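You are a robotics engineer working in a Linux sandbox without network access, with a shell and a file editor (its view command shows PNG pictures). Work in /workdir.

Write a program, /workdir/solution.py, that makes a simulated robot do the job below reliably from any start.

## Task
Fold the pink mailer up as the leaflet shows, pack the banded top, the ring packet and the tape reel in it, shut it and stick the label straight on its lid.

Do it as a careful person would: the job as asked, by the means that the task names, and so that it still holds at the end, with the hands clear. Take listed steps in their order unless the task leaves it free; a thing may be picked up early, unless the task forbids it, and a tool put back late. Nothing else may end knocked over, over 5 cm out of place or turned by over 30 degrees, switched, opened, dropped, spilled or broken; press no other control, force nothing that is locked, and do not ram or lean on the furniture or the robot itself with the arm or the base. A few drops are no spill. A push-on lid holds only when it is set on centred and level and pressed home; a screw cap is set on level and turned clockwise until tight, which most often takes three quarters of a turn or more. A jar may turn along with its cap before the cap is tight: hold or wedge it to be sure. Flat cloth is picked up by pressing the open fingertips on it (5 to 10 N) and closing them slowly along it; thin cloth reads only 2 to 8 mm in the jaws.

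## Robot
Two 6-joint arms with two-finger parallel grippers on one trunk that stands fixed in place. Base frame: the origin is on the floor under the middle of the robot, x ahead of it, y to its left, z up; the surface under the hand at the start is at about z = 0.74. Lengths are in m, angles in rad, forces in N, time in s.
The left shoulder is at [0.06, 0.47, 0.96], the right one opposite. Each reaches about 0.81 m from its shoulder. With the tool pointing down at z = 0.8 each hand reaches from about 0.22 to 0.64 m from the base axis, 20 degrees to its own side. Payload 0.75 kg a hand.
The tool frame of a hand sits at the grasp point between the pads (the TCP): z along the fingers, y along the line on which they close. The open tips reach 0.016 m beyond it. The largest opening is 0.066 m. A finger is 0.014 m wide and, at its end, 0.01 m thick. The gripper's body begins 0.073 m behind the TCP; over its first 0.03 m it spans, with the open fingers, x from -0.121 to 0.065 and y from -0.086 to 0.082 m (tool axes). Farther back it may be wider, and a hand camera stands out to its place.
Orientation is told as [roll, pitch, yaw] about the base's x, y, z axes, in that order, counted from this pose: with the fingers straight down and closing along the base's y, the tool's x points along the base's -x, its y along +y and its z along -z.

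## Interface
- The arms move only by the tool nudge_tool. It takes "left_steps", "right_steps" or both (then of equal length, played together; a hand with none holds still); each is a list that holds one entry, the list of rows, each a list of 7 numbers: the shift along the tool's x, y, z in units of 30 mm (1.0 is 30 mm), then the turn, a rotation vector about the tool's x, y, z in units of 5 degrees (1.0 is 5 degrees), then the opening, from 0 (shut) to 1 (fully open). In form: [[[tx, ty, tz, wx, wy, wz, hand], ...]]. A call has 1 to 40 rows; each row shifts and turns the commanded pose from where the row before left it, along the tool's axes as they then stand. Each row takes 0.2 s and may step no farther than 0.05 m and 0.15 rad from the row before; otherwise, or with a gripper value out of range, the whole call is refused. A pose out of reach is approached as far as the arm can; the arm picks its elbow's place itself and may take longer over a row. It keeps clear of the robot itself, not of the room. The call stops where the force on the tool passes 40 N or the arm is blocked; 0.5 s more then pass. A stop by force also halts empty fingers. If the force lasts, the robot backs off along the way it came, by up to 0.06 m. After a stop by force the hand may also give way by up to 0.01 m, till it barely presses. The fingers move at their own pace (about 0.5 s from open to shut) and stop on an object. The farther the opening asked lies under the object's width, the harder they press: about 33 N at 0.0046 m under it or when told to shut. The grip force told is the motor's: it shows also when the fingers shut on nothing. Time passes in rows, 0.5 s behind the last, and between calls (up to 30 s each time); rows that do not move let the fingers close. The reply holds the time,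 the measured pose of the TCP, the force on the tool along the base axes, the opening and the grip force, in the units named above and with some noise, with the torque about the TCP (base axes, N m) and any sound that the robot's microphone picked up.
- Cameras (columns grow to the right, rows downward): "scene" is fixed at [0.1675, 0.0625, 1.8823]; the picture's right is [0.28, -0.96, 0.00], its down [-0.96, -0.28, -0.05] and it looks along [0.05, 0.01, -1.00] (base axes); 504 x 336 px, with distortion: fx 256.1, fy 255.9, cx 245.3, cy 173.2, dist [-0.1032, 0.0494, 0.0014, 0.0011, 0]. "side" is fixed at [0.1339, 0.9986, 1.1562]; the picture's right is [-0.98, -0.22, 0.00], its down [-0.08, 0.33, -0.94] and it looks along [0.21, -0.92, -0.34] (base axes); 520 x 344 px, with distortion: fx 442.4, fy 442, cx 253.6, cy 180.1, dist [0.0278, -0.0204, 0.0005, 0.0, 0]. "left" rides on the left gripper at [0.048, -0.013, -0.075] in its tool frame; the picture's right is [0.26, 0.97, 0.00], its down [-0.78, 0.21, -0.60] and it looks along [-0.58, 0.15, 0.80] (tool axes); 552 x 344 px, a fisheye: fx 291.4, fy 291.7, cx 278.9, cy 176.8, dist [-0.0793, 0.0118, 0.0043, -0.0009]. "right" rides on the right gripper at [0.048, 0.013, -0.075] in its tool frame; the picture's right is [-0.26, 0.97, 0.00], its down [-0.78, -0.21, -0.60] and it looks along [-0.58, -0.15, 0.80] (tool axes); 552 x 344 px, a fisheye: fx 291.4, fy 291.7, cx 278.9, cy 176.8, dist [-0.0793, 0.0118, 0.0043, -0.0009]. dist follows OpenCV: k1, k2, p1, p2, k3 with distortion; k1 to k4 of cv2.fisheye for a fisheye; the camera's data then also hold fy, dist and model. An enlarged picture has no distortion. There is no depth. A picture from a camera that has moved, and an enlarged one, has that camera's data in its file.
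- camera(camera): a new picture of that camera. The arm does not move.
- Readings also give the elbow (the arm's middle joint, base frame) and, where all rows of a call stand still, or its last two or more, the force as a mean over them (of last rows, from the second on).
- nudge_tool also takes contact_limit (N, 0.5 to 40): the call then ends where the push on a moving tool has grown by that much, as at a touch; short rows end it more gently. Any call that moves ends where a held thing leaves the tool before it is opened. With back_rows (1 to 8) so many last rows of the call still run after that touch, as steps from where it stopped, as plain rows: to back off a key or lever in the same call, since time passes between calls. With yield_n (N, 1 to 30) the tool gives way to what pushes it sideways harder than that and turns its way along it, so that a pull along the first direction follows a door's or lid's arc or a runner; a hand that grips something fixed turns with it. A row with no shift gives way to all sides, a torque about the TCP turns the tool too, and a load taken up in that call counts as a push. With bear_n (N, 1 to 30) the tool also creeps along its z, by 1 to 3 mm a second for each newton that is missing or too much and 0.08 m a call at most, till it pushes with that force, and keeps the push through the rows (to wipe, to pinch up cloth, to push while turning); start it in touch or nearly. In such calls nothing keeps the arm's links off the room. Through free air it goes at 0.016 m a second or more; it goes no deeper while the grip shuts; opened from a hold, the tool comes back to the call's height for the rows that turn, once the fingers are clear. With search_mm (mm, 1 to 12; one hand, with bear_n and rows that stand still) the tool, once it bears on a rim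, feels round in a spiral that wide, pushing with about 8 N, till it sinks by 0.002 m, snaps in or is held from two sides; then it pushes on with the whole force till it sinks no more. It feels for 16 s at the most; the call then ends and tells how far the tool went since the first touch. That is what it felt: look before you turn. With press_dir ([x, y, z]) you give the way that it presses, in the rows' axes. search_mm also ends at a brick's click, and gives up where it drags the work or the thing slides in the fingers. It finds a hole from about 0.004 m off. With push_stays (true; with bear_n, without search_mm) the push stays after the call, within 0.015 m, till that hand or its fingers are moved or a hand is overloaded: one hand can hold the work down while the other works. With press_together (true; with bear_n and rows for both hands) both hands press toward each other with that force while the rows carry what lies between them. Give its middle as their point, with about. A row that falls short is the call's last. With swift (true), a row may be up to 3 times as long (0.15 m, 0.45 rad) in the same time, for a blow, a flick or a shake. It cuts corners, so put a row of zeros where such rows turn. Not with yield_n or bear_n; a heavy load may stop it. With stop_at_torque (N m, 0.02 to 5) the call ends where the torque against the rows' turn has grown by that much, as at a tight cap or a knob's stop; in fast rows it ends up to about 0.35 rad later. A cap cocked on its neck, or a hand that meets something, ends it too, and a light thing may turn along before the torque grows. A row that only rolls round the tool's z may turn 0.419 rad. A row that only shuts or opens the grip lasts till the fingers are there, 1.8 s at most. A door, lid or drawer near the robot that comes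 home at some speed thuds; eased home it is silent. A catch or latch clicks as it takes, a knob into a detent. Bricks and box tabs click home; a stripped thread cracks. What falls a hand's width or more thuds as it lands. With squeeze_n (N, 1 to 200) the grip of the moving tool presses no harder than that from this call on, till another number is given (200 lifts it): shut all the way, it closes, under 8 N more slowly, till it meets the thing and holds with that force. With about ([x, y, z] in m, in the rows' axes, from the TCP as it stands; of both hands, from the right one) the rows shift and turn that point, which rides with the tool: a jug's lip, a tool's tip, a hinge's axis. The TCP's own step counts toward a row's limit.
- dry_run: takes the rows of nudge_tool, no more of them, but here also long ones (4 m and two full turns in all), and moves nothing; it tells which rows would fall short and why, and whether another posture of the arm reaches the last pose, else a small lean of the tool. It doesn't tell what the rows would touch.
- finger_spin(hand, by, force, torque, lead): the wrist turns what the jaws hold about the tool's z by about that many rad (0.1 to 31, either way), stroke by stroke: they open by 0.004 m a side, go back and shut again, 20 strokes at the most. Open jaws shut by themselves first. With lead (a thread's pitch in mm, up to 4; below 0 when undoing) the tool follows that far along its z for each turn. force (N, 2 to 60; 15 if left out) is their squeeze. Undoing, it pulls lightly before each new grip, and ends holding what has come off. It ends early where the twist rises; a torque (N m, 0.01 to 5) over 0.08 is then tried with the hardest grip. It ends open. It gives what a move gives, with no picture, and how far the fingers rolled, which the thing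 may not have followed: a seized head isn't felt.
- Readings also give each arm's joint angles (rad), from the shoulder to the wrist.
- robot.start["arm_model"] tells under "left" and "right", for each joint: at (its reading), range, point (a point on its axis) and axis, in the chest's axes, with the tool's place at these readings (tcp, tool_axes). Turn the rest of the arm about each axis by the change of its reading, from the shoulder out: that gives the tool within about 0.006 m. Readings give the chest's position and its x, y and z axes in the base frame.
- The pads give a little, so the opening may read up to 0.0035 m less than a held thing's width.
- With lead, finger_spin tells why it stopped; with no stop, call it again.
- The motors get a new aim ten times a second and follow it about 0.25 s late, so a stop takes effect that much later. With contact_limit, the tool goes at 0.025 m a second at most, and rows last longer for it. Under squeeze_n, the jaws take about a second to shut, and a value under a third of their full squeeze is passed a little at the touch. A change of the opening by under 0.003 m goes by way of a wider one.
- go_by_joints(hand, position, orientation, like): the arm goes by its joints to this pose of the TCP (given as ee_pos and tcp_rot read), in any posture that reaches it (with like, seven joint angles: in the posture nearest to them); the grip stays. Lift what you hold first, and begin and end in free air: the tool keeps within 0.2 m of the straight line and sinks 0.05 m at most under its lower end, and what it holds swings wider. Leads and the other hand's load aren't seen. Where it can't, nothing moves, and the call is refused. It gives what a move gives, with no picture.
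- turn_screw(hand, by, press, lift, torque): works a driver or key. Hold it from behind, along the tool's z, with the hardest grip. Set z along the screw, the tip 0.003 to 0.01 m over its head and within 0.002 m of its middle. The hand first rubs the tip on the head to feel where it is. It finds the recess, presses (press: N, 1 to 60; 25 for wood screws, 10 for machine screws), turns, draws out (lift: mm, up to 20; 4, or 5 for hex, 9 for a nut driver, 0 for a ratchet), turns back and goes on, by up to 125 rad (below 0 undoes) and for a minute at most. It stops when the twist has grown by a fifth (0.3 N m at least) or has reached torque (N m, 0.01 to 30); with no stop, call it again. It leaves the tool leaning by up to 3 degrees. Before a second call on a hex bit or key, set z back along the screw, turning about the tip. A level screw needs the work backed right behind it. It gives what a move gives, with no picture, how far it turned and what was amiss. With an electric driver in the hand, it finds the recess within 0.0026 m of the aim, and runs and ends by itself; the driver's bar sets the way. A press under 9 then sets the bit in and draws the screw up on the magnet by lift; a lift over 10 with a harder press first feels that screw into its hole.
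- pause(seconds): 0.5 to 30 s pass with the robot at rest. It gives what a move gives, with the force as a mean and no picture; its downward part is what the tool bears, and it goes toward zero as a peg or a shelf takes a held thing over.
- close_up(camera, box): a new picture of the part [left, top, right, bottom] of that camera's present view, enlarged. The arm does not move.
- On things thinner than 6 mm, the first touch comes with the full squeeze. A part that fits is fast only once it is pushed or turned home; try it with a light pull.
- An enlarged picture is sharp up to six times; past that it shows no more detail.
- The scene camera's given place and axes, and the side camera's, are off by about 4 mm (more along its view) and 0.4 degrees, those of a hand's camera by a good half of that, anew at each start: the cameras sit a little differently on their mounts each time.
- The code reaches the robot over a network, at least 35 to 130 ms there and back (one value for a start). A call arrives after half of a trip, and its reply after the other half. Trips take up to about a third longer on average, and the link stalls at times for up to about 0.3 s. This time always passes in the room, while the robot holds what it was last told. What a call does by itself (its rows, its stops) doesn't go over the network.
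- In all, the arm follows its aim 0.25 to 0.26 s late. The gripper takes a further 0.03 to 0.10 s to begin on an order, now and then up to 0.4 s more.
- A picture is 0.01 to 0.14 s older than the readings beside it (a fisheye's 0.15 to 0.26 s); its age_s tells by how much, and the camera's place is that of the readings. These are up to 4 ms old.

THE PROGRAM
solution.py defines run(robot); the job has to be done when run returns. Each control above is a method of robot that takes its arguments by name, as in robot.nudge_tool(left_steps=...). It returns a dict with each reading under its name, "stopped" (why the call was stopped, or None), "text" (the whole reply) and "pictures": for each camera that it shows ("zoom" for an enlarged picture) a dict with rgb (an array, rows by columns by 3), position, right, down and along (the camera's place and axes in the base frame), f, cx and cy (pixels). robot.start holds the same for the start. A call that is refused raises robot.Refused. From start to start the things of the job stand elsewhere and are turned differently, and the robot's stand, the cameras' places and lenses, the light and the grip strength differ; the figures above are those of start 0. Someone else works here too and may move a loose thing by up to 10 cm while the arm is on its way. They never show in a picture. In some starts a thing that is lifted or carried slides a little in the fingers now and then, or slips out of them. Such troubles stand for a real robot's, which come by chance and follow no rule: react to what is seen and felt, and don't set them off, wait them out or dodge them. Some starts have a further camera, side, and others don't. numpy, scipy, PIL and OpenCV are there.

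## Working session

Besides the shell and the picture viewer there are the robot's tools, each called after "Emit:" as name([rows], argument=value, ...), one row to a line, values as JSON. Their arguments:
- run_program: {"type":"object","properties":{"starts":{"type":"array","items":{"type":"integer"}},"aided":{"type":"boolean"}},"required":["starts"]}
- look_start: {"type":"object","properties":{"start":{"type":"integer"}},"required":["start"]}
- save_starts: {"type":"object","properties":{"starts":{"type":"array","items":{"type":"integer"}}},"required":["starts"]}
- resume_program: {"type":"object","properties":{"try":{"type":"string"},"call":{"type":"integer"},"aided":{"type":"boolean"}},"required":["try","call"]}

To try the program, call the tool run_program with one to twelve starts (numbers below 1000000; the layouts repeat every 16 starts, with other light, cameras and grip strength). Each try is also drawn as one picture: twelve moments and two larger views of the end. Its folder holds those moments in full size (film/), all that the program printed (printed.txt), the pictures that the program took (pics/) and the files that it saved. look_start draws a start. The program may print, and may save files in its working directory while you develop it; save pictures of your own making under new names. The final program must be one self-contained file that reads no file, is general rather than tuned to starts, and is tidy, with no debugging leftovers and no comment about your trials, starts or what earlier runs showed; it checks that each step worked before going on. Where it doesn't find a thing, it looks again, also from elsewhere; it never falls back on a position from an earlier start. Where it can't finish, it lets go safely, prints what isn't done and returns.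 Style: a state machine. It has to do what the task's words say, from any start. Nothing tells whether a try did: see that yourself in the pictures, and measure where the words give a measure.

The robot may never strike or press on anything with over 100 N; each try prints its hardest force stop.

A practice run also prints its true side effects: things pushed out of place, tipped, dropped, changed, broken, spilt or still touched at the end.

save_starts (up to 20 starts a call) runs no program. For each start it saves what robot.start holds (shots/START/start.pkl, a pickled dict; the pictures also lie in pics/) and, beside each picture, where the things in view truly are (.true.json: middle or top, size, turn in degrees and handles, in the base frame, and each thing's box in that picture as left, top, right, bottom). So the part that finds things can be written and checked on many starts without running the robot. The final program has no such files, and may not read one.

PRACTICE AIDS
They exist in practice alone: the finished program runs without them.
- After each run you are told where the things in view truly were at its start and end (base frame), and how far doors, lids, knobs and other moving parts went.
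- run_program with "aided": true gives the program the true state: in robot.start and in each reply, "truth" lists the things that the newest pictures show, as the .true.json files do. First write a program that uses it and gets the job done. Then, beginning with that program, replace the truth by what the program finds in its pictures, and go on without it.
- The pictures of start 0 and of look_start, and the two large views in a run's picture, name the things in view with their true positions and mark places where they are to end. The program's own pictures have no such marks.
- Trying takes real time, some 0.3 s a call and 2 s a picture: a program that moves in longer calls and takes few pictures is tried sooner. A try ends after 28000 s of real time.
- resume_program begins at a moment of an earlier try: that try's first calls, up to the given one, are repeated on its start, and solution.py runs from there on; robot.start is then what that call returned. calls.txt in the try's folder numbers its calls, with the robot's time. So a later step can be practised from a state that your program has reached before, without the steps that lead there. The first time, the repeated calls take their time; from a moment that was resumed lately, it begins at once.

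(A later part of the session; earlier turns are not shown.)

```bash
cd /workdir; ls; wc -l src/*.py *.py; cat src/a_base.py
```

```text
__pycache__
an1.py
an2.py
an3.py
an4.py
an5.py
an6.py
an7.py
an8.py
cal.pkl
clear.py
dev.py
kin.py
kq.py
lay.py
mont.py
opt.py
pics
pr.sh
r.py
rect0.py
runs
s_ears.py
sh.py
shots
solution.py
src
stages.py
start0
t1.py
t2.py
t3.py
t4.py
t5.py
v
vis.py
  391 src/a_base.py
  275 src/b_move.py
  438 src/c_job.py
   15 an1.py
   19 an2.py
   36 an3.py
   34 an4.py
   16 an5.py
   16 an6.py
   32 an7.py
   23 an8.py
   42 clear.py
  114 dev.py
   33 kin.py
   13 kq.py
   27 lay.py
   17 mont.py
   21 opt.py
    4 r.py
   38 rect0.py
   17 s_ears.py
    8 sh.py
   20 solution.py
   53 stages.py
   11 t1.py
    8 t2.py
   26 t3.py
   24 t4.py
   13 t5.py
   67 vis.py
 1851 total
import re

import cv2
import numpy as np
from scipy.ndimage import map_coordinates
from scipy.optimize import least_squares
from scipy.spatial.transform import Rotation

MM = 0.001
TABLE = 0.74
HANDS = ("left", "right")
SIGN = {"left": -1, "right": 1}
EX, EY, EZ = np.eye(3)
DOWN = np.diag([-1.0, 1.0, -1.0])


class Trouble(Exception):
    """A step that could not be done."""


class Stopped(Trouble):
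    """A move that the robot ended early."""


def vec(*x):
    return np.array(x, float)


def unit(v):
    v = np.asarray(v, float)
    return v / (np.linalg.norm(v, axis=-1, keepdims=True) + 1e-12)


def turn(v):
    return Rotation.from_rotvec(v).as_matrix()


def turn_of(R):
    return Rotation.from_matrix(R).as_rotvec()


def rot_y(a):
    c, s = np.cos(a), np.sin(a)
    return np.array([[c, 0, s], [0, 1, 0], [-s, 0, c]])


def rot_z(a):
    c, s = np.cos(a), np.sin(a)
    return np.array([[c, -s, 0], [s, c, 0], [0, 0, 1]])


def wrap(a, period=2 * np.pi):
    return (a + period / 2) % period - period / 2


def sind(a):
    return np.sin(np.radians(a))


def cosd(a):
    return np.cos(np.radians(a))


# ---------------------------------------------------------------- arms

class Arm:
    """Kinematics of one arm, with its joints' offsets, sag and friction. Poses are those of the fingertips."""

    UPPER = vec(0.05955, 0, 0.3)
    FOREARM, TO_TCP, TO_TIP = 0.3, 0.1997, 0.2157
    LOW = vec(-3.05, -1.81, 0.04, -3.05, -1.83, -3.05)
    HIGH = vec(3.05, 1.22, 3.10, 3.05, 2.19, 3.05)
    STIFFNESS = vec(80, 265, 340, 30, 90, 30)
    PLAY = vec(2.5, 0, 0, 3, 3.5, 3.3) * 1e-3

    def __init__(self, hand, start):
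        self.hand, self.side = hand, SIGN[hand]
        self.shoulder = np.array(start["chest position"]) + vec(0.06, -0.47 * self.side, 0)
        self.mirror = vec(self.side, 1, 1, self.side, 1, self.side)
        self.offset = np.zeros(6)
        self.mount = np.zeros(6)
        self.lag = np.array([[0, 3.7, 3.3, 12, 7, 0], [0, 0.7, -0.2, 12, 7, 0]]) * 1e-3
        self.lag_samples = np.ones((2, 6))
        self.bias = np.zeros(6)
        self.lean = np.zeros(6)
        self.travel = np.zeros(6)
        self.force = np.zeros(3)
        self.grip = 1.0
        self.read(start)
        self.aim = self.q.copy()
        self.command = self.q.copy()

    def read(self, reply):
        self.reading = np.delete(reply[self.hand + "_joint angles"], 2)
        self.width = reply[self.hand + "_width"]
        self.load = np.array(reply[self.hand + "_force"])

    @property
    def q(self):
        return self.reading + self.offset

    def chain(self, q, length=TO_TIP):
        q = q * self.mirror
        R0 = rot_z(q[0])
        R1 = R0 @ rot_y(q[1])
        elbow = self.shoulder + R1 @ self.UPPER
        R2 = R1 @ rot_y(q[2])
        wrist = elbow + R2[:, 2] * self.FOREARM
        R3 = R2 @ rot_z(q[3])
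        R = R3 @ rot_y(q[4]) @ rot_z(q[5])
        points = np.array([self.shoulder, self.shoulder, elbow, wrist, wrist, wrist])
        axes = np.array([EZ, R0[:, 1], R0[:, 1], R2[:, 2], R3[:, 1], R[:, 2]]) * self.mirror[:, None]
        return wrist + R[:, 2] * length, R, points, axes

    def pose(self, q=None):
        return self.chain(self.q if q is None else q)[:2]

    def solve(self, p, R, near):
        """Joint angles for a pose, in the posture nearest to `near`; None if there are none."""
        w = p - R[:, 2] * self.TO_TIP - self.shoulder
        upper, d = np.linalg.norm(self.UPPER), np.linalg.norm(w)
        if not 0.1 < d < upper + self.FOREARM - 1e-4:
            return None
        crook = np.arctan2(self.UPPER[0], self.UPPER[2])
        bend = np.arccos((d * d - upper ** 2 - self.FOREARM ** 2) / (2 * upper * self.FOREARM))
        lift = np.arctan2(self.FOREARM * np.sin(bend), upper + self.FOREARM * np.cos(bend))
        q0, q1, q2 = np.arctan2(w[1], w[0]), np.arctan2(np.hypot(w[0], w[1]), w[2]) - lift - crook, bend + crook
        W = (rot_z(q0) @ rot_y(q1 + q2)).T @ R
        q3, q4, q5 = np.arctan2(W[1, 2], W[0, 2]), np.arccos(np.clip(W[2, 2], -1, 1)), np.arctan2(W[2, 1], -W[2, 0])
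        both = [vec(q0, q1, q2, q3, q4, q5) * self.mirror,
                vec(q0, q1, q2, wrap(q3 + np.pi), -q4, wrap(q5 + np.pi)) * self.mirror]
        q = min(both, key=lambda x: np.abs(x - near).sum())
        return q if (q > self.LOW).all() and (q < self.HIGH).all() else None

    def weight(self, q):
        """The torques that gravity puts on the joints."""
        p, R, points, axes = self.chain(q)
        masses = ((0.8, (points[1] + points[2]) / 2, 1), (0.7, (points[2] + 2 * points[3]) / 3, 2),
                  (0.3, points[3], 3), (0.9, p - 0.126 * R[:, 2] - 0.01 * R[:, 0], 5))
        torque = np.zeros(6)
        for mass, centre, last in masses:
            torque[:last + 1] += (np.cross(centre - points, -9.81 * mass * EZ) * axes).sum(1)[:last + 1]
        return torque

    def trail(self, q, lean):
        """How far the joints rest from their command, having last moved in the directions `lean`."""
        return self.weight(q) * (self.lag[0] * (1 - lean) + self.lag[1] * (1 + lean)) / 2 - self.PLAY * lean

    def learn(self):
        """Refine the shoulder's and the elbow's friction from a move that has just ended in free air."""
        for j in (1, 2):
            if abs(self.travel[j]) > 0.015:
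                k = int(self.travel[j] > 0)
                self.lag_samples[k, j] += 1
                seen = (self.reading[j] - self.command[j]) / self.weight(self.q)[j]
                self.lag[k, j] += (seen - self.lag[k, j]) / min(self.lag_samples[k, j], 8)

    def halted(self):
        """After a stop, the commanded pose is the measured one."""
        self.command, self.aim, self.force, self.lean = self.reading, self.q, np.zeros(3), np.zeros(6)

    def row_to(self, q, grip, force):
        """The row that brings the joints to q and pushes with `force`, with sag and friction allowed for."""
        step = q - self.aim
        self.lean = np.clip(self.lean + step / 0.002, -1, 1)
        self.travel = np.where(self.travel * step < 0, 0, self.travel) + step
        p, _, points, axes = self.chain(q)
        push = (np.cross(p - points, force) * axes).sum(1) / self.STIFFNESS
        command = q - self.offset - self.trail(q, self.lean) - self.bias + push
        p0, R0 = self.chain(self.command, self.TO_TCP)[:2]
        p1, R1 = self.chain(command, self.TO_TCP)[:2]
        self.aim, self.command, self.grip, self.force = q, command, grip, force
        return [*(R0.T @ (p1 - p0) / 0.03), *(np.degrees(turn_of(R0.T @ R1)) / 5), float(grip)]


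# ---------------------------------------------------------------- pictures

class View:
    """A picture with the place of its camera."""

    def __init__(self, picture):
        self.data = {k: v for k, v in picture.items() if k != "rgb"}
        self.rgb = picture["rgb"]
        u, _, vt = np.linalg.svd(np.array([picture["right"], picture["down"], picture["along"]]).T)
        self.R, self.t = u @ vt, np.array(picture["position"])
        self.told = self.R, self.t
        smooth = cv2.GaussianBlur(self.rgb.astype(np.float32), (0, 0), 0.7)
        self.light = smooth.mean(2)
        self.pink = (smooth[..., 0] - smooth[..., 1]) / (self.light + 20)
        self.evidence = np.where(self.pink > 0.2, 1, np.where(self.light > 75, -1, 0)).astype(np.int8)

    def project(self, P, R=None, t=None):
        X = (np.asarray(P) - (self.t if t is None else t)) @ (self.R if R is None else R)
        d, k = self.data, self.data.get("dist")
        if d.get("model") == "fisheye":
            r = np.hypot(X[..., 0], X[..., 1]) + 1e-12
            a = np.minimum(np.arctan2(r, X[..., 2]), 1.4)
            s = a * (1 + k[0] * a ** 2 + k[1] * a ** 4 + k[2] * a ** 6 + k[3] * a ** 8) / r
            x, y = X[..., 0] * s, X[..., 1] * s
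        else:
            z = np.maximum(X[..., 2], 1e-3)
            x, y = X[..., 0] / z, X[..., 1] / z
            if d.get("model") == "radial":
                r2 = x * x + y * y
                s = 1 + k[0] * r2 + k[1] * r2 ** 2 + k[4] * r2 ** 3
                x, y = (x * s + 2 * k[2] * x * y + k[3] * (r2 + 2 * x * x),
                        y * s + k[2] * (r2 + 2 * y * y) + 2 * k[3] * x * y)
        return np.stack([d["f"] * x + d["cx"], d.get("fy", d["f"]) * y + d["cy"]], -1)

    def inside(self, q, margin=2):
        h, w = self.light.shape
        return (q[..., 0] > margin) & (q[..., 0] < w - 1 - margin) & (q[..., 1] > margin) & (q[..., 1] < h - 1 - margin)

    @staticmethod
    def sample(image, q):
        return map_coordinates(image, [q[..., 1], q[..., 0]], order=1, mode="nearest")

    def pink_edges(self, q, normal, reach):
        """For each pixel q: how far along its normal the pink ends, and whether it does."""
        s, k = np.arange(-reach - 2.5, reach + 2.51, 0.5), 5
        xy = q[:, None] + normal[:, None] * s[None, :, None]
        pink, light = self.sample(self.pink, xy), self.sample(self.light, xy)
        drop = (pink[:, :-2 * k] - pink[:, 2 * k:]) * (light[:, 2 * k:] > 70) * (light[:, :-2 * k] > 60)
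        first, rows = np.argmax(drop - 0.0005 * np.abs(s[k:-k]), 1), np.arange(len(q))
        step = (pink * (light + 20))[rows[:, None], first[:, None] + np.arange(2 * k + 1)]
        share = np.clip((step - step[:, -1:]) / (step[:, :1] - step[:, -1:] + 1e-6), 0, 1).sum(1)
        return s[first] + 0.5 * (share - 0.5), self.inside(xy).all(1) & (drop[rows, first] > 0.1)

    def match_outline(self, P, N, reach):
        """Which points P of a flat outline with normals N show as an edge, with the edge's pixels and normals."""
        q = self.project(P)
        along = self.project(P + np.cross(N, EZ) * MM) - q
        normal = unit(np.stack([along[:, 1], -along[:, 0]], 1))
        normal *= np.sign((normal * (self.project(P + N * MM) - q)).sum(1))[:, None]
        shift, seen = self.pink_edges(q, normal, reach)
        seen &= (P - self.t) @ self.R[:, 2] > 0.03
        return seen, (q + normal * shift[:, None])[seen], normal[seen]


# ---------------------------------------------------------------- the flat blank
# The mailer's frame: u to its right, v to its back, w up, in mm from the middle of the floor's underside.

CARD = 2.7
BLANK_HALF = [
    [(0, -110.6), (5.6, -112.2), (9.5, -115.8), (11, -121.3), (80, -121.3)],
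    [(81, -119.4), (99.2, -118.1), (124, -103.8), (124, -55.8), (120, -51.5)],
    [(125, -50.4), (156.3, -50.4)], [(157, -46.3), (232.8, -43), (232.8, -11)],
    [(232.8, 11), (232.8, 43), (157, 46.3)], [(156.3, 50.4), (125, 50.4)],
    [(120, 52), (124, 56.5), (124, 104), (99.4, 118.5), (82, 119.6)],
    [(76, 125), (82, 125.7), (93, 129.3), (103.4, 134.7), (113.8, 142), (125, 152.4), (135.2, 164.2), (135.2, 187),
     (73, 210)],
    [(67, 219), (67, 262), (65.3, 269.8), (60.5, 277), (53.5, 281.6), (45.5, 283.3), (0, 283.3)]]


def blank_outline(step=4):
    P, N = [], []
    for line in BLANK_HALF:
        for a, b in zip(np.array(line), np.array(line[1:])):
            n, d = max(1, int(np.linalg.norm(b - a) / step)), unit(b - a)
            for t in (np.arange(n) + 0.5) / n:
                u, v = a + (b - a) * t
                P += [(u, v, CARD), (-u, v, CARD)]
                N += [(d[1], -d[0], 0), (-d[1], -d[0], 0)]
    return np.array(P), np.array(N)


class Place:
    """Where the mailer stands: the middle of its floor, and its turn from square to the robot."""

    def __init__(self, x, y, yaw):
        self.x = vec(x, y, yaw)
        self.origin, self.R = vec(x, y, TABLE), rot_z(yaw - np.pi / 2)

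    def at(self, P):
        return np.asarray(P, float) * MM @ self.R.T + self.origin

    def local(self, P):
        return (np.asarray(P) - self.origin) @ self.R / MM


# ---------------------------------------------------------------- the mailer as hinged panels

def panel_table():
    """name: (parent, a point of the crease, the way out from it, outline), all as they lie in the flat blank."""
    def both(half):
        return half + [(-u, v) for u, v in half[::-1] if u]

    ear = [(80, 51.7), (120, 51.7), (124, 56), (124, 104), (99.3, 118.3), (80, 119.6)]
    table = {
        "floor": (None, None, None, both([(83.2, -49), (83.2, 49)])),
        "front": ("floor", (0, -49), (0, -1), both(BLANK_HALF[0] + [(80, -49)])),
        "back": ("floor", (0, 49), (0, 1), both([(80, 49), (80, 122.2)])),
        "lid": ("back", (0, 122.2), (0, 1), both([(72.5, 122.2), (72.5, 217.3)])),
        "tuck": ("lid", (0, 217.3), (0, 1), both([(67, 217.3)] + BLANK_HALF[-1][1:-1]))}
    for side, s in SIGN.items():
        for name, parent, u, outline in (
                ("front ear", "front", 80, [(u, -v) for u, v in ear[::-1]]),
                ("back ear", "back", 80, ear),
                ("wing", "lid", 72.5, [(72.5, 125)] + BLANK_HALF[-2][1:-1] + [(72.5, 210.2)]),
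                ("outer", "floor", 83.2, [(83.2, -50.4), (156.2, -50.4), (156.2, 50.4), (83.2, 50.4)]),
                ("top", side + " outer", 156.2, [(156.2, -46.3), (163, -46.3), (163, 46.3), (156.2, 46.3)]),
                ("inner", side + " top", 163, [(163, -46.3), (232.8, -43), (232.8, 43), (163, 46.3)])):
            table[side + " " + name] = (parent, (s * u, 0), (s, 0), [(s * u, v) for u, v in outline[::s]])
    return table


PANELS = panel_table()


def panel_frames(folds):
    """For each panel, the turn and shift that take it from the flat blank to where these folds (degrees) put it."""
    frames = {"floor": (np.eye(3), np.zeros(3))}
    for name, (parent, crease, out, _) in PANELS.items():
        if parent:
            R0, t0 = frames[parent]
            R, c = turn(vec(out[1], -out[0], 0) * np.radians(folds.get(name, 0))), vec(*crease, CARD / 2)
            frames[name] = R0 @ R, R0 @ (c - R @ c) + t0
    return frames


def panel_rims(step=5):
    """Points round each panel's outline, the directions along it, and the panels they belong to."""
    points, along, owner = [], [], []
    for i, (_, _, _, outline) in enumerate(PANELS.values()):
        corners = np.array(outline, float)
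        for a, b in zip(corners, np.roll(corners, -1, 0)):
            n = int(np.ceil(np.linalg.norm(b - a) / step))
            points += [a + (b - a) * t for t in np.arange(n) / n]
            along += [(b - a) / n] * n
            owner += [i] * n
    return np.array(points), np.array(along), np.array(owner)


RIM, RIM_STEP, RIM_OWNER = panel_rims()


def rim_points(place, folds, eye, shift=0.0):
    """The rims of the faces that the mailer turns toward an eye, in the base frame."""
    frames = panel_frames(folds)
    R, t = (np.array([frames[name][k] for name in PANELS]) for k in (0, 1))
    upper = ((place.local(eye) - t) * R[:, :, 2]).sum(1) > CARD / 2
    flat = np.c_[RIM + shift * RIM_STEP, CARD * upper[RIM_OWNER]]
    return place.at(np.einsum("nij,nj->ni", R[RIM_OWNER], flat) + t[RIM_OWNER])


def silhouette(view, place, folds):
    q = np.round(np.clip(view.project(rim_points(place, folds, view.t)), -2000, 2000) * 16).astype(np.int32)
    mask = np.zeros(view.light.shape, np.uint8)
    for i in range(len(PANELS)):
        cv2.fillPoly(mask, [q[RIM_OWNER == i]], 1, shift=4)
    return mask


def likeness(views, place, folds):
    """How much pink the mailer's silhouette covers, less the bright background that it covers."""
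    return sum(float(view.evidence[silhouette(view, place, folds) > 0].sum()) for view in views)


def scan_fold(views, place, folds, name, angles):
    return max(angles, key=lambda a: likeness(views, place, {**folds, name: a}))


def fit_mailer(views, place, folds, loose=(), reaches=(8, 4, 3), slack=0.01):
    """Fit the place and the folds named in `loose` to the pink edges in some views.
    Gives both, how uncertain each loose fold is, and the number of edge points that agree."""
    def model(x):
        return Place(*x[:3]), {**folds, **dict(zip(loose, x[3:]))}

    x = guess = np.r_[place.x, [folds.get(name, 0) for name in loose]]
    prior = np.r_[slack, slack, 8 * slack, [20] * len(loose)]
    for reach in reaches:
        matches = []
        for view in views:
            mask, P = silhouette(view, *model(x)), rim_points(*model(x), view.t, 0.5)
            q = view.project(P)
            along = view.project(rim_points(*model(x), view.t, 0.7)) - q
            normal = unit(np.c_[along[:, 1], -along[:, 0]])
            ahead, behind = (view.sample(mask.astype(np.float32), q + s * 3 * normal) for s in (1, -1))
            normal *= np.sign(behind - ahead)[:, None]
            shift, seen = view.pink_edges(q, normal, reach)
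            seen &= (np.abs(behind - ahead) > 0.9) & ((P - view.t) @ view.R[:, 2] > 0.03)
            matches.append((view, seen, (q + normal * shift[:, None])[seen], normal[seen]))

        def misfit(y):
            return np.concatenate([((view.project(rim_points(*model(y), view.t, 0.5)[seen]) - edge) * normal).sum(1)
                                   for view, seen, edge, normal in matches] + [(y - guess) / prior * 0.5])

        fit = least_squares(misfit, x, loss="cauchy", f_scale=max(reach / 5, 0.7), x_scale=prior, max_nfev=12)
        x = fit.x
    doubt = np.sqrt(np.diag(np.linalg.inv(fit.jac.T @ fit.jac + np.diag(0.01 / prior ** 2))))
    return *model(x), dict(zip(loose, doubt[3:])), int((np.abs(fit.fun[:-len(x)]) < 1.2).sum())
```

```bash
cd /workdir; cat src/b_move.py
```

```text
# ---------------------------------------------------------------- moving and looking

def tool(azimuth, tilt, spin=0):
    """Tool axes in the mailer's frame, for a right hand. The hand leans by `tilt` degrees toward `azimuth`
    (0 is right, -90 the front); with no spin the fingers close level and the camera is underneath."""
    return rot_z(np.radians(azimuth)) @ rot_y(np.radians(tilt)) @ np.diag([1.0, -1, -1]) @ rot_z(np.radians(spin))


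def pad_tool(facing, out, side=0, camera=-90):
    """Tool axes with the fingers closing along the azimuth `facing`. The hand leans that way by `out` degrees, and by
    `side` degrees toward its camera, which stands `camera` degrees round from there."""
    return rot_z(np.radians(facing)) @ rot_y(np.radians(out)) @ tool(camera, side)


def pad_corner(R, grip, outward):
    """From the middle of the hand: the lower corner of the outer finger's pad, with the height of the lowest point."""
    y = R[:, 1] * np.sign(R[:, 1] @ outward)
    corner = 33 * grip * y - 7 * R[:, 0] * np.sign(R[2, 0].round(6))
    return corner + EZ * min(0, 10 * y[2])


def finger_shape(fingers):
    """Points on the edges of the fingers named by 1 and -1 (mm, in the tool's axes, from the inner edge of the end)."""
    z = np.arange(0, 90, 2.0)
    wide, thick = np.minimum(28, 7 + z * 0.32), np.clip(0.45 * z, 10, 26)
    return np.concatenate([np.c_[sx * x, sy * y, -z] for sx in (1, -1) for sy in fingers
                           for x, y in ((wide, 0 * z), (7 + 0 * z, thick), ((wide + 7) / 2, thick / 2))])


def against(R, folds, panels, uv, finger=0, grip=0.0, face=-1):
    """Where the hand is when a finger (0 for both, shut) touches, over `uv`, the outer face of some panels that lie
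    in one plane. With face=1 it is the inner face."""
    axes, shift = panel_frames(folds)[panels[0]]
    points = finger_shape([finger] if finger else [1, -1]) @ R.T @ axes + vec(*uv, 0)
    outlines = [np.array(PANELS[name][3], np.float32) for name in panels]
    over = [any(cv2.pointPolygonTest(o, (u, v), False) >= 0 for o in outlines) for u, v, _ in points]
    height = CARD * (face > 0) - face * (face * points[over, 2]).min()
    return axes @ vec(*uv, height) + shift - R[:, 1] * 33 * grip * finger


class Way:
    """A waypoint of the fingertips in the base frame. What is left out stays as it was."""

    def __init__(self, p=None, R=None, grip=None, force=None, speed=0.08, rows=1):
        self.p, self.R, self.grip, self.force, self.speed, self.rows = p, R, grip, force, speed, rows


class Body:
    """Both arms and the cameras."""

    def __init__(self, robot):
        self.robot = robot
        self.arms = {h: Arm(h, robot.start) for h in HANDS}
        self.scene = View(robot.start["pictures"]["scene"])
        self.scene_error = np.zeros(6)
        self.reply = robot.start
        self.heard = ""

    def call(self, name, **arguments):
        reply = getattr(self.robot, name)(**arguments)
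        if "left_joint angles" in reply:
            self.reply = reply
            for arm in self.arms.values():
                arm.read(reply)
        return reply

    def jump(self, hand, p, R, like=None):
        """Go through free air by the joints. This also ties the commanded pose to a known one."""
        arm = self.arms[hand]
        q = arm.solve(p, R, vec(1, 0.5, 1.5, 0, 1, 0) if like is None else like)
        if q is None:
            raise Trouble("the %s hand cannot reach a pose it needs" % hand)
        command = q - arm.offset - arm.trail(q, 0)
        tcp, axes = arm.chain(command, arm.TO_TCP)[:2]
        self.call("go_by_joints", hand=hand, position=tcp.tolist(), like=np.insert(command, 2, 0).tolist(),
                  orientation=Rotation.from_matrix(axes @ DOWN).as_euler("xyz").tolist())
        arm.command, arm.aim, arm.force, arm.bias, arm.travel = command, arm.q, np.zeros(3), np.zeros(6), np.zeros(6)
        arm.lean = np.clip((q - arm.q) / (arm.trail(q, 0) - arm.trail(q, 1)), -1, 1)

    def leg(self, arm, state, way):
        """A function giving (p, R, grip, force) part of the way to a waypoint, and how many rows it needs."""
        q, grip0, force0 = state
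        p0, R0 = arm.pose(q)
        p1, R1 = p0 if way.p is None else way.p, R0 if way.R is None else way.R
        grip1, force1 = grip0 if way.grip is None else way.grip, force0 if way.force is None else way.force
        twist = turn_of(R0.T @ R1)
        rows = max(way.rows, np.linalg.norm(p1 - p0) / (0.2 * way.speed), np.linalg.norm(twist) / 0.09,
                   np.linalg.norm(force1 - force0) / 4)
        notches = max(1, int(abs(grip1 - grip0) / 0.065))
        return (lambda t: (p0 + (p1 - p0) * t, R0 @ turn(twist * t),
                           grip1 + (grip0 - grip1) * np.floor((1 - t) * notches + 0.49) / notches,
                           force0 + (force1 - force0) * t)), int(np.ceil(rows - 1e-6))

    def plan(self, ways):
        """Joint angles, grips and forces, row by row, for lists of waypoints that the hands pass together."""
        state = {h: (self.arms[h].aim, self.arms[h].grip, self.arms[h].force) for h in ways}
        steps = {h: [] for h in ways}
        for i in range(max(map(len, ways.values()))):
            legs = {h: self.leg(self.arms[h], state[h], w[i] if i < len(w) else Way()) for h, w in ways.items()}
            n = max(rows for _, rows in legs.values())
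            for rows in (n, 2 * n, 4 * n):
                paths = {h: self.joint_path(self.arms[h], state[h][0], part, rows) for h, (part, _) in legs.items()}
                if all(paths.values()):
                    break
            else:
                raise Trouble("a hand cannot follow its path")
            for h, path in paths.items():
                steps[h] += path
                state[h] = path[-1]
        return steps

    @staticmethod
    def joint_path(arm, q, part, rows):
        path = []
        for t in np.arange(1, rows + 1) / rows:
            p, R, grip, force = part(t)
            before, q = q, arm.solve(p, R, q)
            if q is None or np.abs(q - before).max() > 0.2:
                return None
            path.append((q, grip, force))
        return path

    def move(self, ways, free=False, holding=False, **options):
        """Pass the waypoints. `free` says that the hands end touching nothing, `holding` that they carry a thing."""
        steps = self.plan(ways)
        for h in steps:
            self.arms[h].travel = np.zeros(6)
            if free:
                self.arms[h].bias = np.zeros(6)
        first, self.heard = 0, ""
        while first < max(map(len, steps.values())):
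            rows = {h + "_steps": [[self.arms[h].row_to(*s) for s in steps[h][first:first + 40]]] for h in steps}
            reply = self.call("nudge_tool", **rows, **options)
            self.heard += reply["text"]
            if not reply["stopped"]:
                first += 40
                continue
            for h in steps:
                self.arms[h].halted()
            row = re.search(r"in row (\d+)", reply["stopped"])
            if holding or not row or "held thing left" not in reply["stopped"]:
                raise Stopped(reply["stopped"])
            first += max(1, int(row.group(1)) - 1)
        for h in steps if free else ():
            self.arms[h].learn()

    def error(self, hand):
        """How far the fingertips are from where they were sent."""
        arm = self.arms[hand]
        return arm.pose()[0] - arm.pose(arm.aim)[0]

    def settle(self, *hands, within=1.5 * MM):
        """Work off what friction has left of the last move. Only for hands that touch nothing."""
        for _ in range(3):
            off = [h for h in hands if np.linalg.norm(self.error(h)) > within]
            if not off:
                return
            rows = {}
            for h in off:
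                arm = self.arms[h]
                goal, miss = arm.aim, arm.q - arm.aim
                sliding = (miss * arm.lean < 0) & (np.abs(arm.lean) > 0.9)
                arm.bias += 0.5 * miss * sliding
                arm.aim = goal + miss * (np.abs(miss) > 0.0008)
                rows[h + "_steps"] = [[arm.row_to(goal, arm.grip, arm.force)]]
            self.call("nudge_tool", **rows)

    def picture(self, camera, box=None):
        if box is None:
            view = View(self.call("camera", camera=camera)["pictures"][camera])
        else:
            view = View(self.call("close_up", camera=camera, box=[int(round(x)) for x in box])["pictures"]["zoom"])
        view.camera = camera
        view.reading = self.arms[camera].reading if camera in self.arms else None
        self.correct(view)
        return view

    def correct(self, view):
        """Put the camera of a view where it truly was."""
        R, t = view.told
        if view.camera in self.arms:
            arm = self.arms[view.camera]
            view.R, view.t = hand_camera(arm, view, arm.offset, arm.mount)
        elif view.camera == "scene":
            view.R, view.t = turn(self.scene_error[:3]) @ R, t + self.scene_error[3:]

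    def from_above(self, points, margin=0.02):
        """An enlarged scene picture that holds these points."""
        q = self.scene.project(points)
        pad = margin * self.scene.data["f"] / np.linalg.norm(np.mean(points, 0) - self.scene.t)
        h, w = self.scene.light.shape
        low, high = np.maximum(q.min(0) - pad, 0), np.minimum(q.max(0) + pad, [w, h])
        return self.picture("scene", [*low, *high])


def hand_camera(arm, view, offset, mount):
    p0, R0 = arm.pose(view.reading)
    p1, R1 = arm.pose(view.reading + offset)
    return R1 @ turn(mount[:3]) @ R0.T @ view.told[0], p1 + R1 @ (R0.T @ (view.told[1] - p0) + mount[3:])


def find_blank(view):
    """The place of the flat blank, by laying its shape over the pink of a picture in all turns."""
    cell = 0.004
    xs, ys = np.arange(-0.1, 0.85, cell), np.arange(-0.6, 0.6, cell)
    q = view.project(np.stack(np.meshgrid(xs, ys, [TABLE + CARD * MM], indexing="ij"), -1)[:, :, 0])
    pink = view.sample(view.pink, q)
    bright = view.inside(q) & (view.sample(view.light, q) > 75)
    level = np.median(pink[bright]) + 0.1
    score = np.where(bright, np.where(pink > level, 1.0, -1.0), 0).astype(np.float32)
    half = np.array([p for line in BLANK_HALF for p in line])
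    shape = np.r_[half, half[::-1] * [-1, 1]]
    best = (-np.inf,)
    for yaw in np.radians(np.arange(-70, 71, 2)):
        pattern = np.zeros((161, 161), np.float32)
        corners = np.c_[shape, np.zeros(len(shape))] @ rot_z(yaw - np.pi / 2).T * MM / cell + 80
        cv2.fillPoly(pattern, [np.round(corners[:, 1::-1]).astype(np.int32)], 1)
        fit = cv2.filter2D(score, -1, pattern, borderType=cv2.BORDER_CONSTANT) / pattern.sum()
        i, j = np.unravel_index(fit.argmax(), fit.shape)
        best = max(best, (fit[i, j], xs[i], ys[j], yaw))
    return fit_blank(view, Place(*best[1:])) if best[0] > 0.5 else None


def fit_blank(view, place, reaches=(10, 5, 3)):
    P, N = blank_outline()
    for reach in reaches:
        seen, edge, normal = view.match_outline(place.at(P), N @ place.R.T, reach)
        if seen.sum() < 60:
            return None
        fit = least_squares(lambda x: ((view.project(Place(*x).at(P[seen])) - edge) * normal).sum(1), place.x,
                            loss="cauchy", f_scale=reach / 8, x_scale=0.01)
        place = Place(*fit.x)
    return place


def locate_camera(view, place):
    """Move a view's camera to where the flat blank says it is; gives the weight matrix of that pose, or None."""
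    P, N = blank_outline()
    P, N = place.at(P), N @ place.R.T
    for reach in (36, 24, 14, 8, 5, 4):
        seen, edge, normal = view.match_outline(P, N, reach)
        if seen.sum() < 40:
            return None

        def misfit(x):
            q = view.project(P[seen], turn(x[:3]) @ view.R, view.t + x[3:])
            return np.r_[((q - edge) * normal).sum(1), x[:3] * 3, x[3:] * 30]

        fit = least_squares(misfit, np.zeros(6), loss="soft_l1" if reach > 10 else "cauchy", f_scale=reach / 10,
                            x_scale=0.01)
        view.R, view.t = turn(fit.x[:3]) @ view.R, view.t + fit.x[3:]
    if (np.abs(fit.fun[:-6]) < 0.5).sum() < max(90, 0.75 * seen.sum()):
        return None
    spread = np.linalg.inv(fit.jac.T @ fit.jac) * 0.36 + np.diag([0.001 ** 2] * 3 + [0.0003 ** 2] * 3)
    return np.linalg.cholesky(np.linalg.inv(spread)).T


def calibrate(body, place, views):
    """Fit the joints' offsets, the cameras' mounts and the blank's place to located hand pictures."""
    def misfit(x):
        true, out = Place(*(place.x + x[24:])), []
        spin = true.R @ place.R.T
        for view, weight in views:
            own = x[:12] if view.camera == "left" else x[12:24]
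            R, t = hand_camera(body.arms[view.camera], view, own[:6], own[6:])
            out += list(weight @ np.r_[turn_of(spin @ view.R @ R.T), true.at(place.local(view.t)) - t])
        return np.r_[out, x / np.r_[np.tile([0.015, 0.006, 0.008, 0.04, 0.04, 0.04] + [0.003] * 6, 2), [0.01] * 3]]

    fit = least_squares(misfit, np.zeros(27), loss="soft_l1", x_scale=0.01)
    for arm, own in zip(body.arms.values(), (fit.x[:12], fit.x[12:24])):
        arm.aim = arm.aim + own[:6] - arm.offset
        arm.offset, arm.mount = own[:6], own[6:]
    return Place(*(place.x + fit.x[24:])), np.sqrt(np.mean(fit.fun[:-27] ** 2))
```

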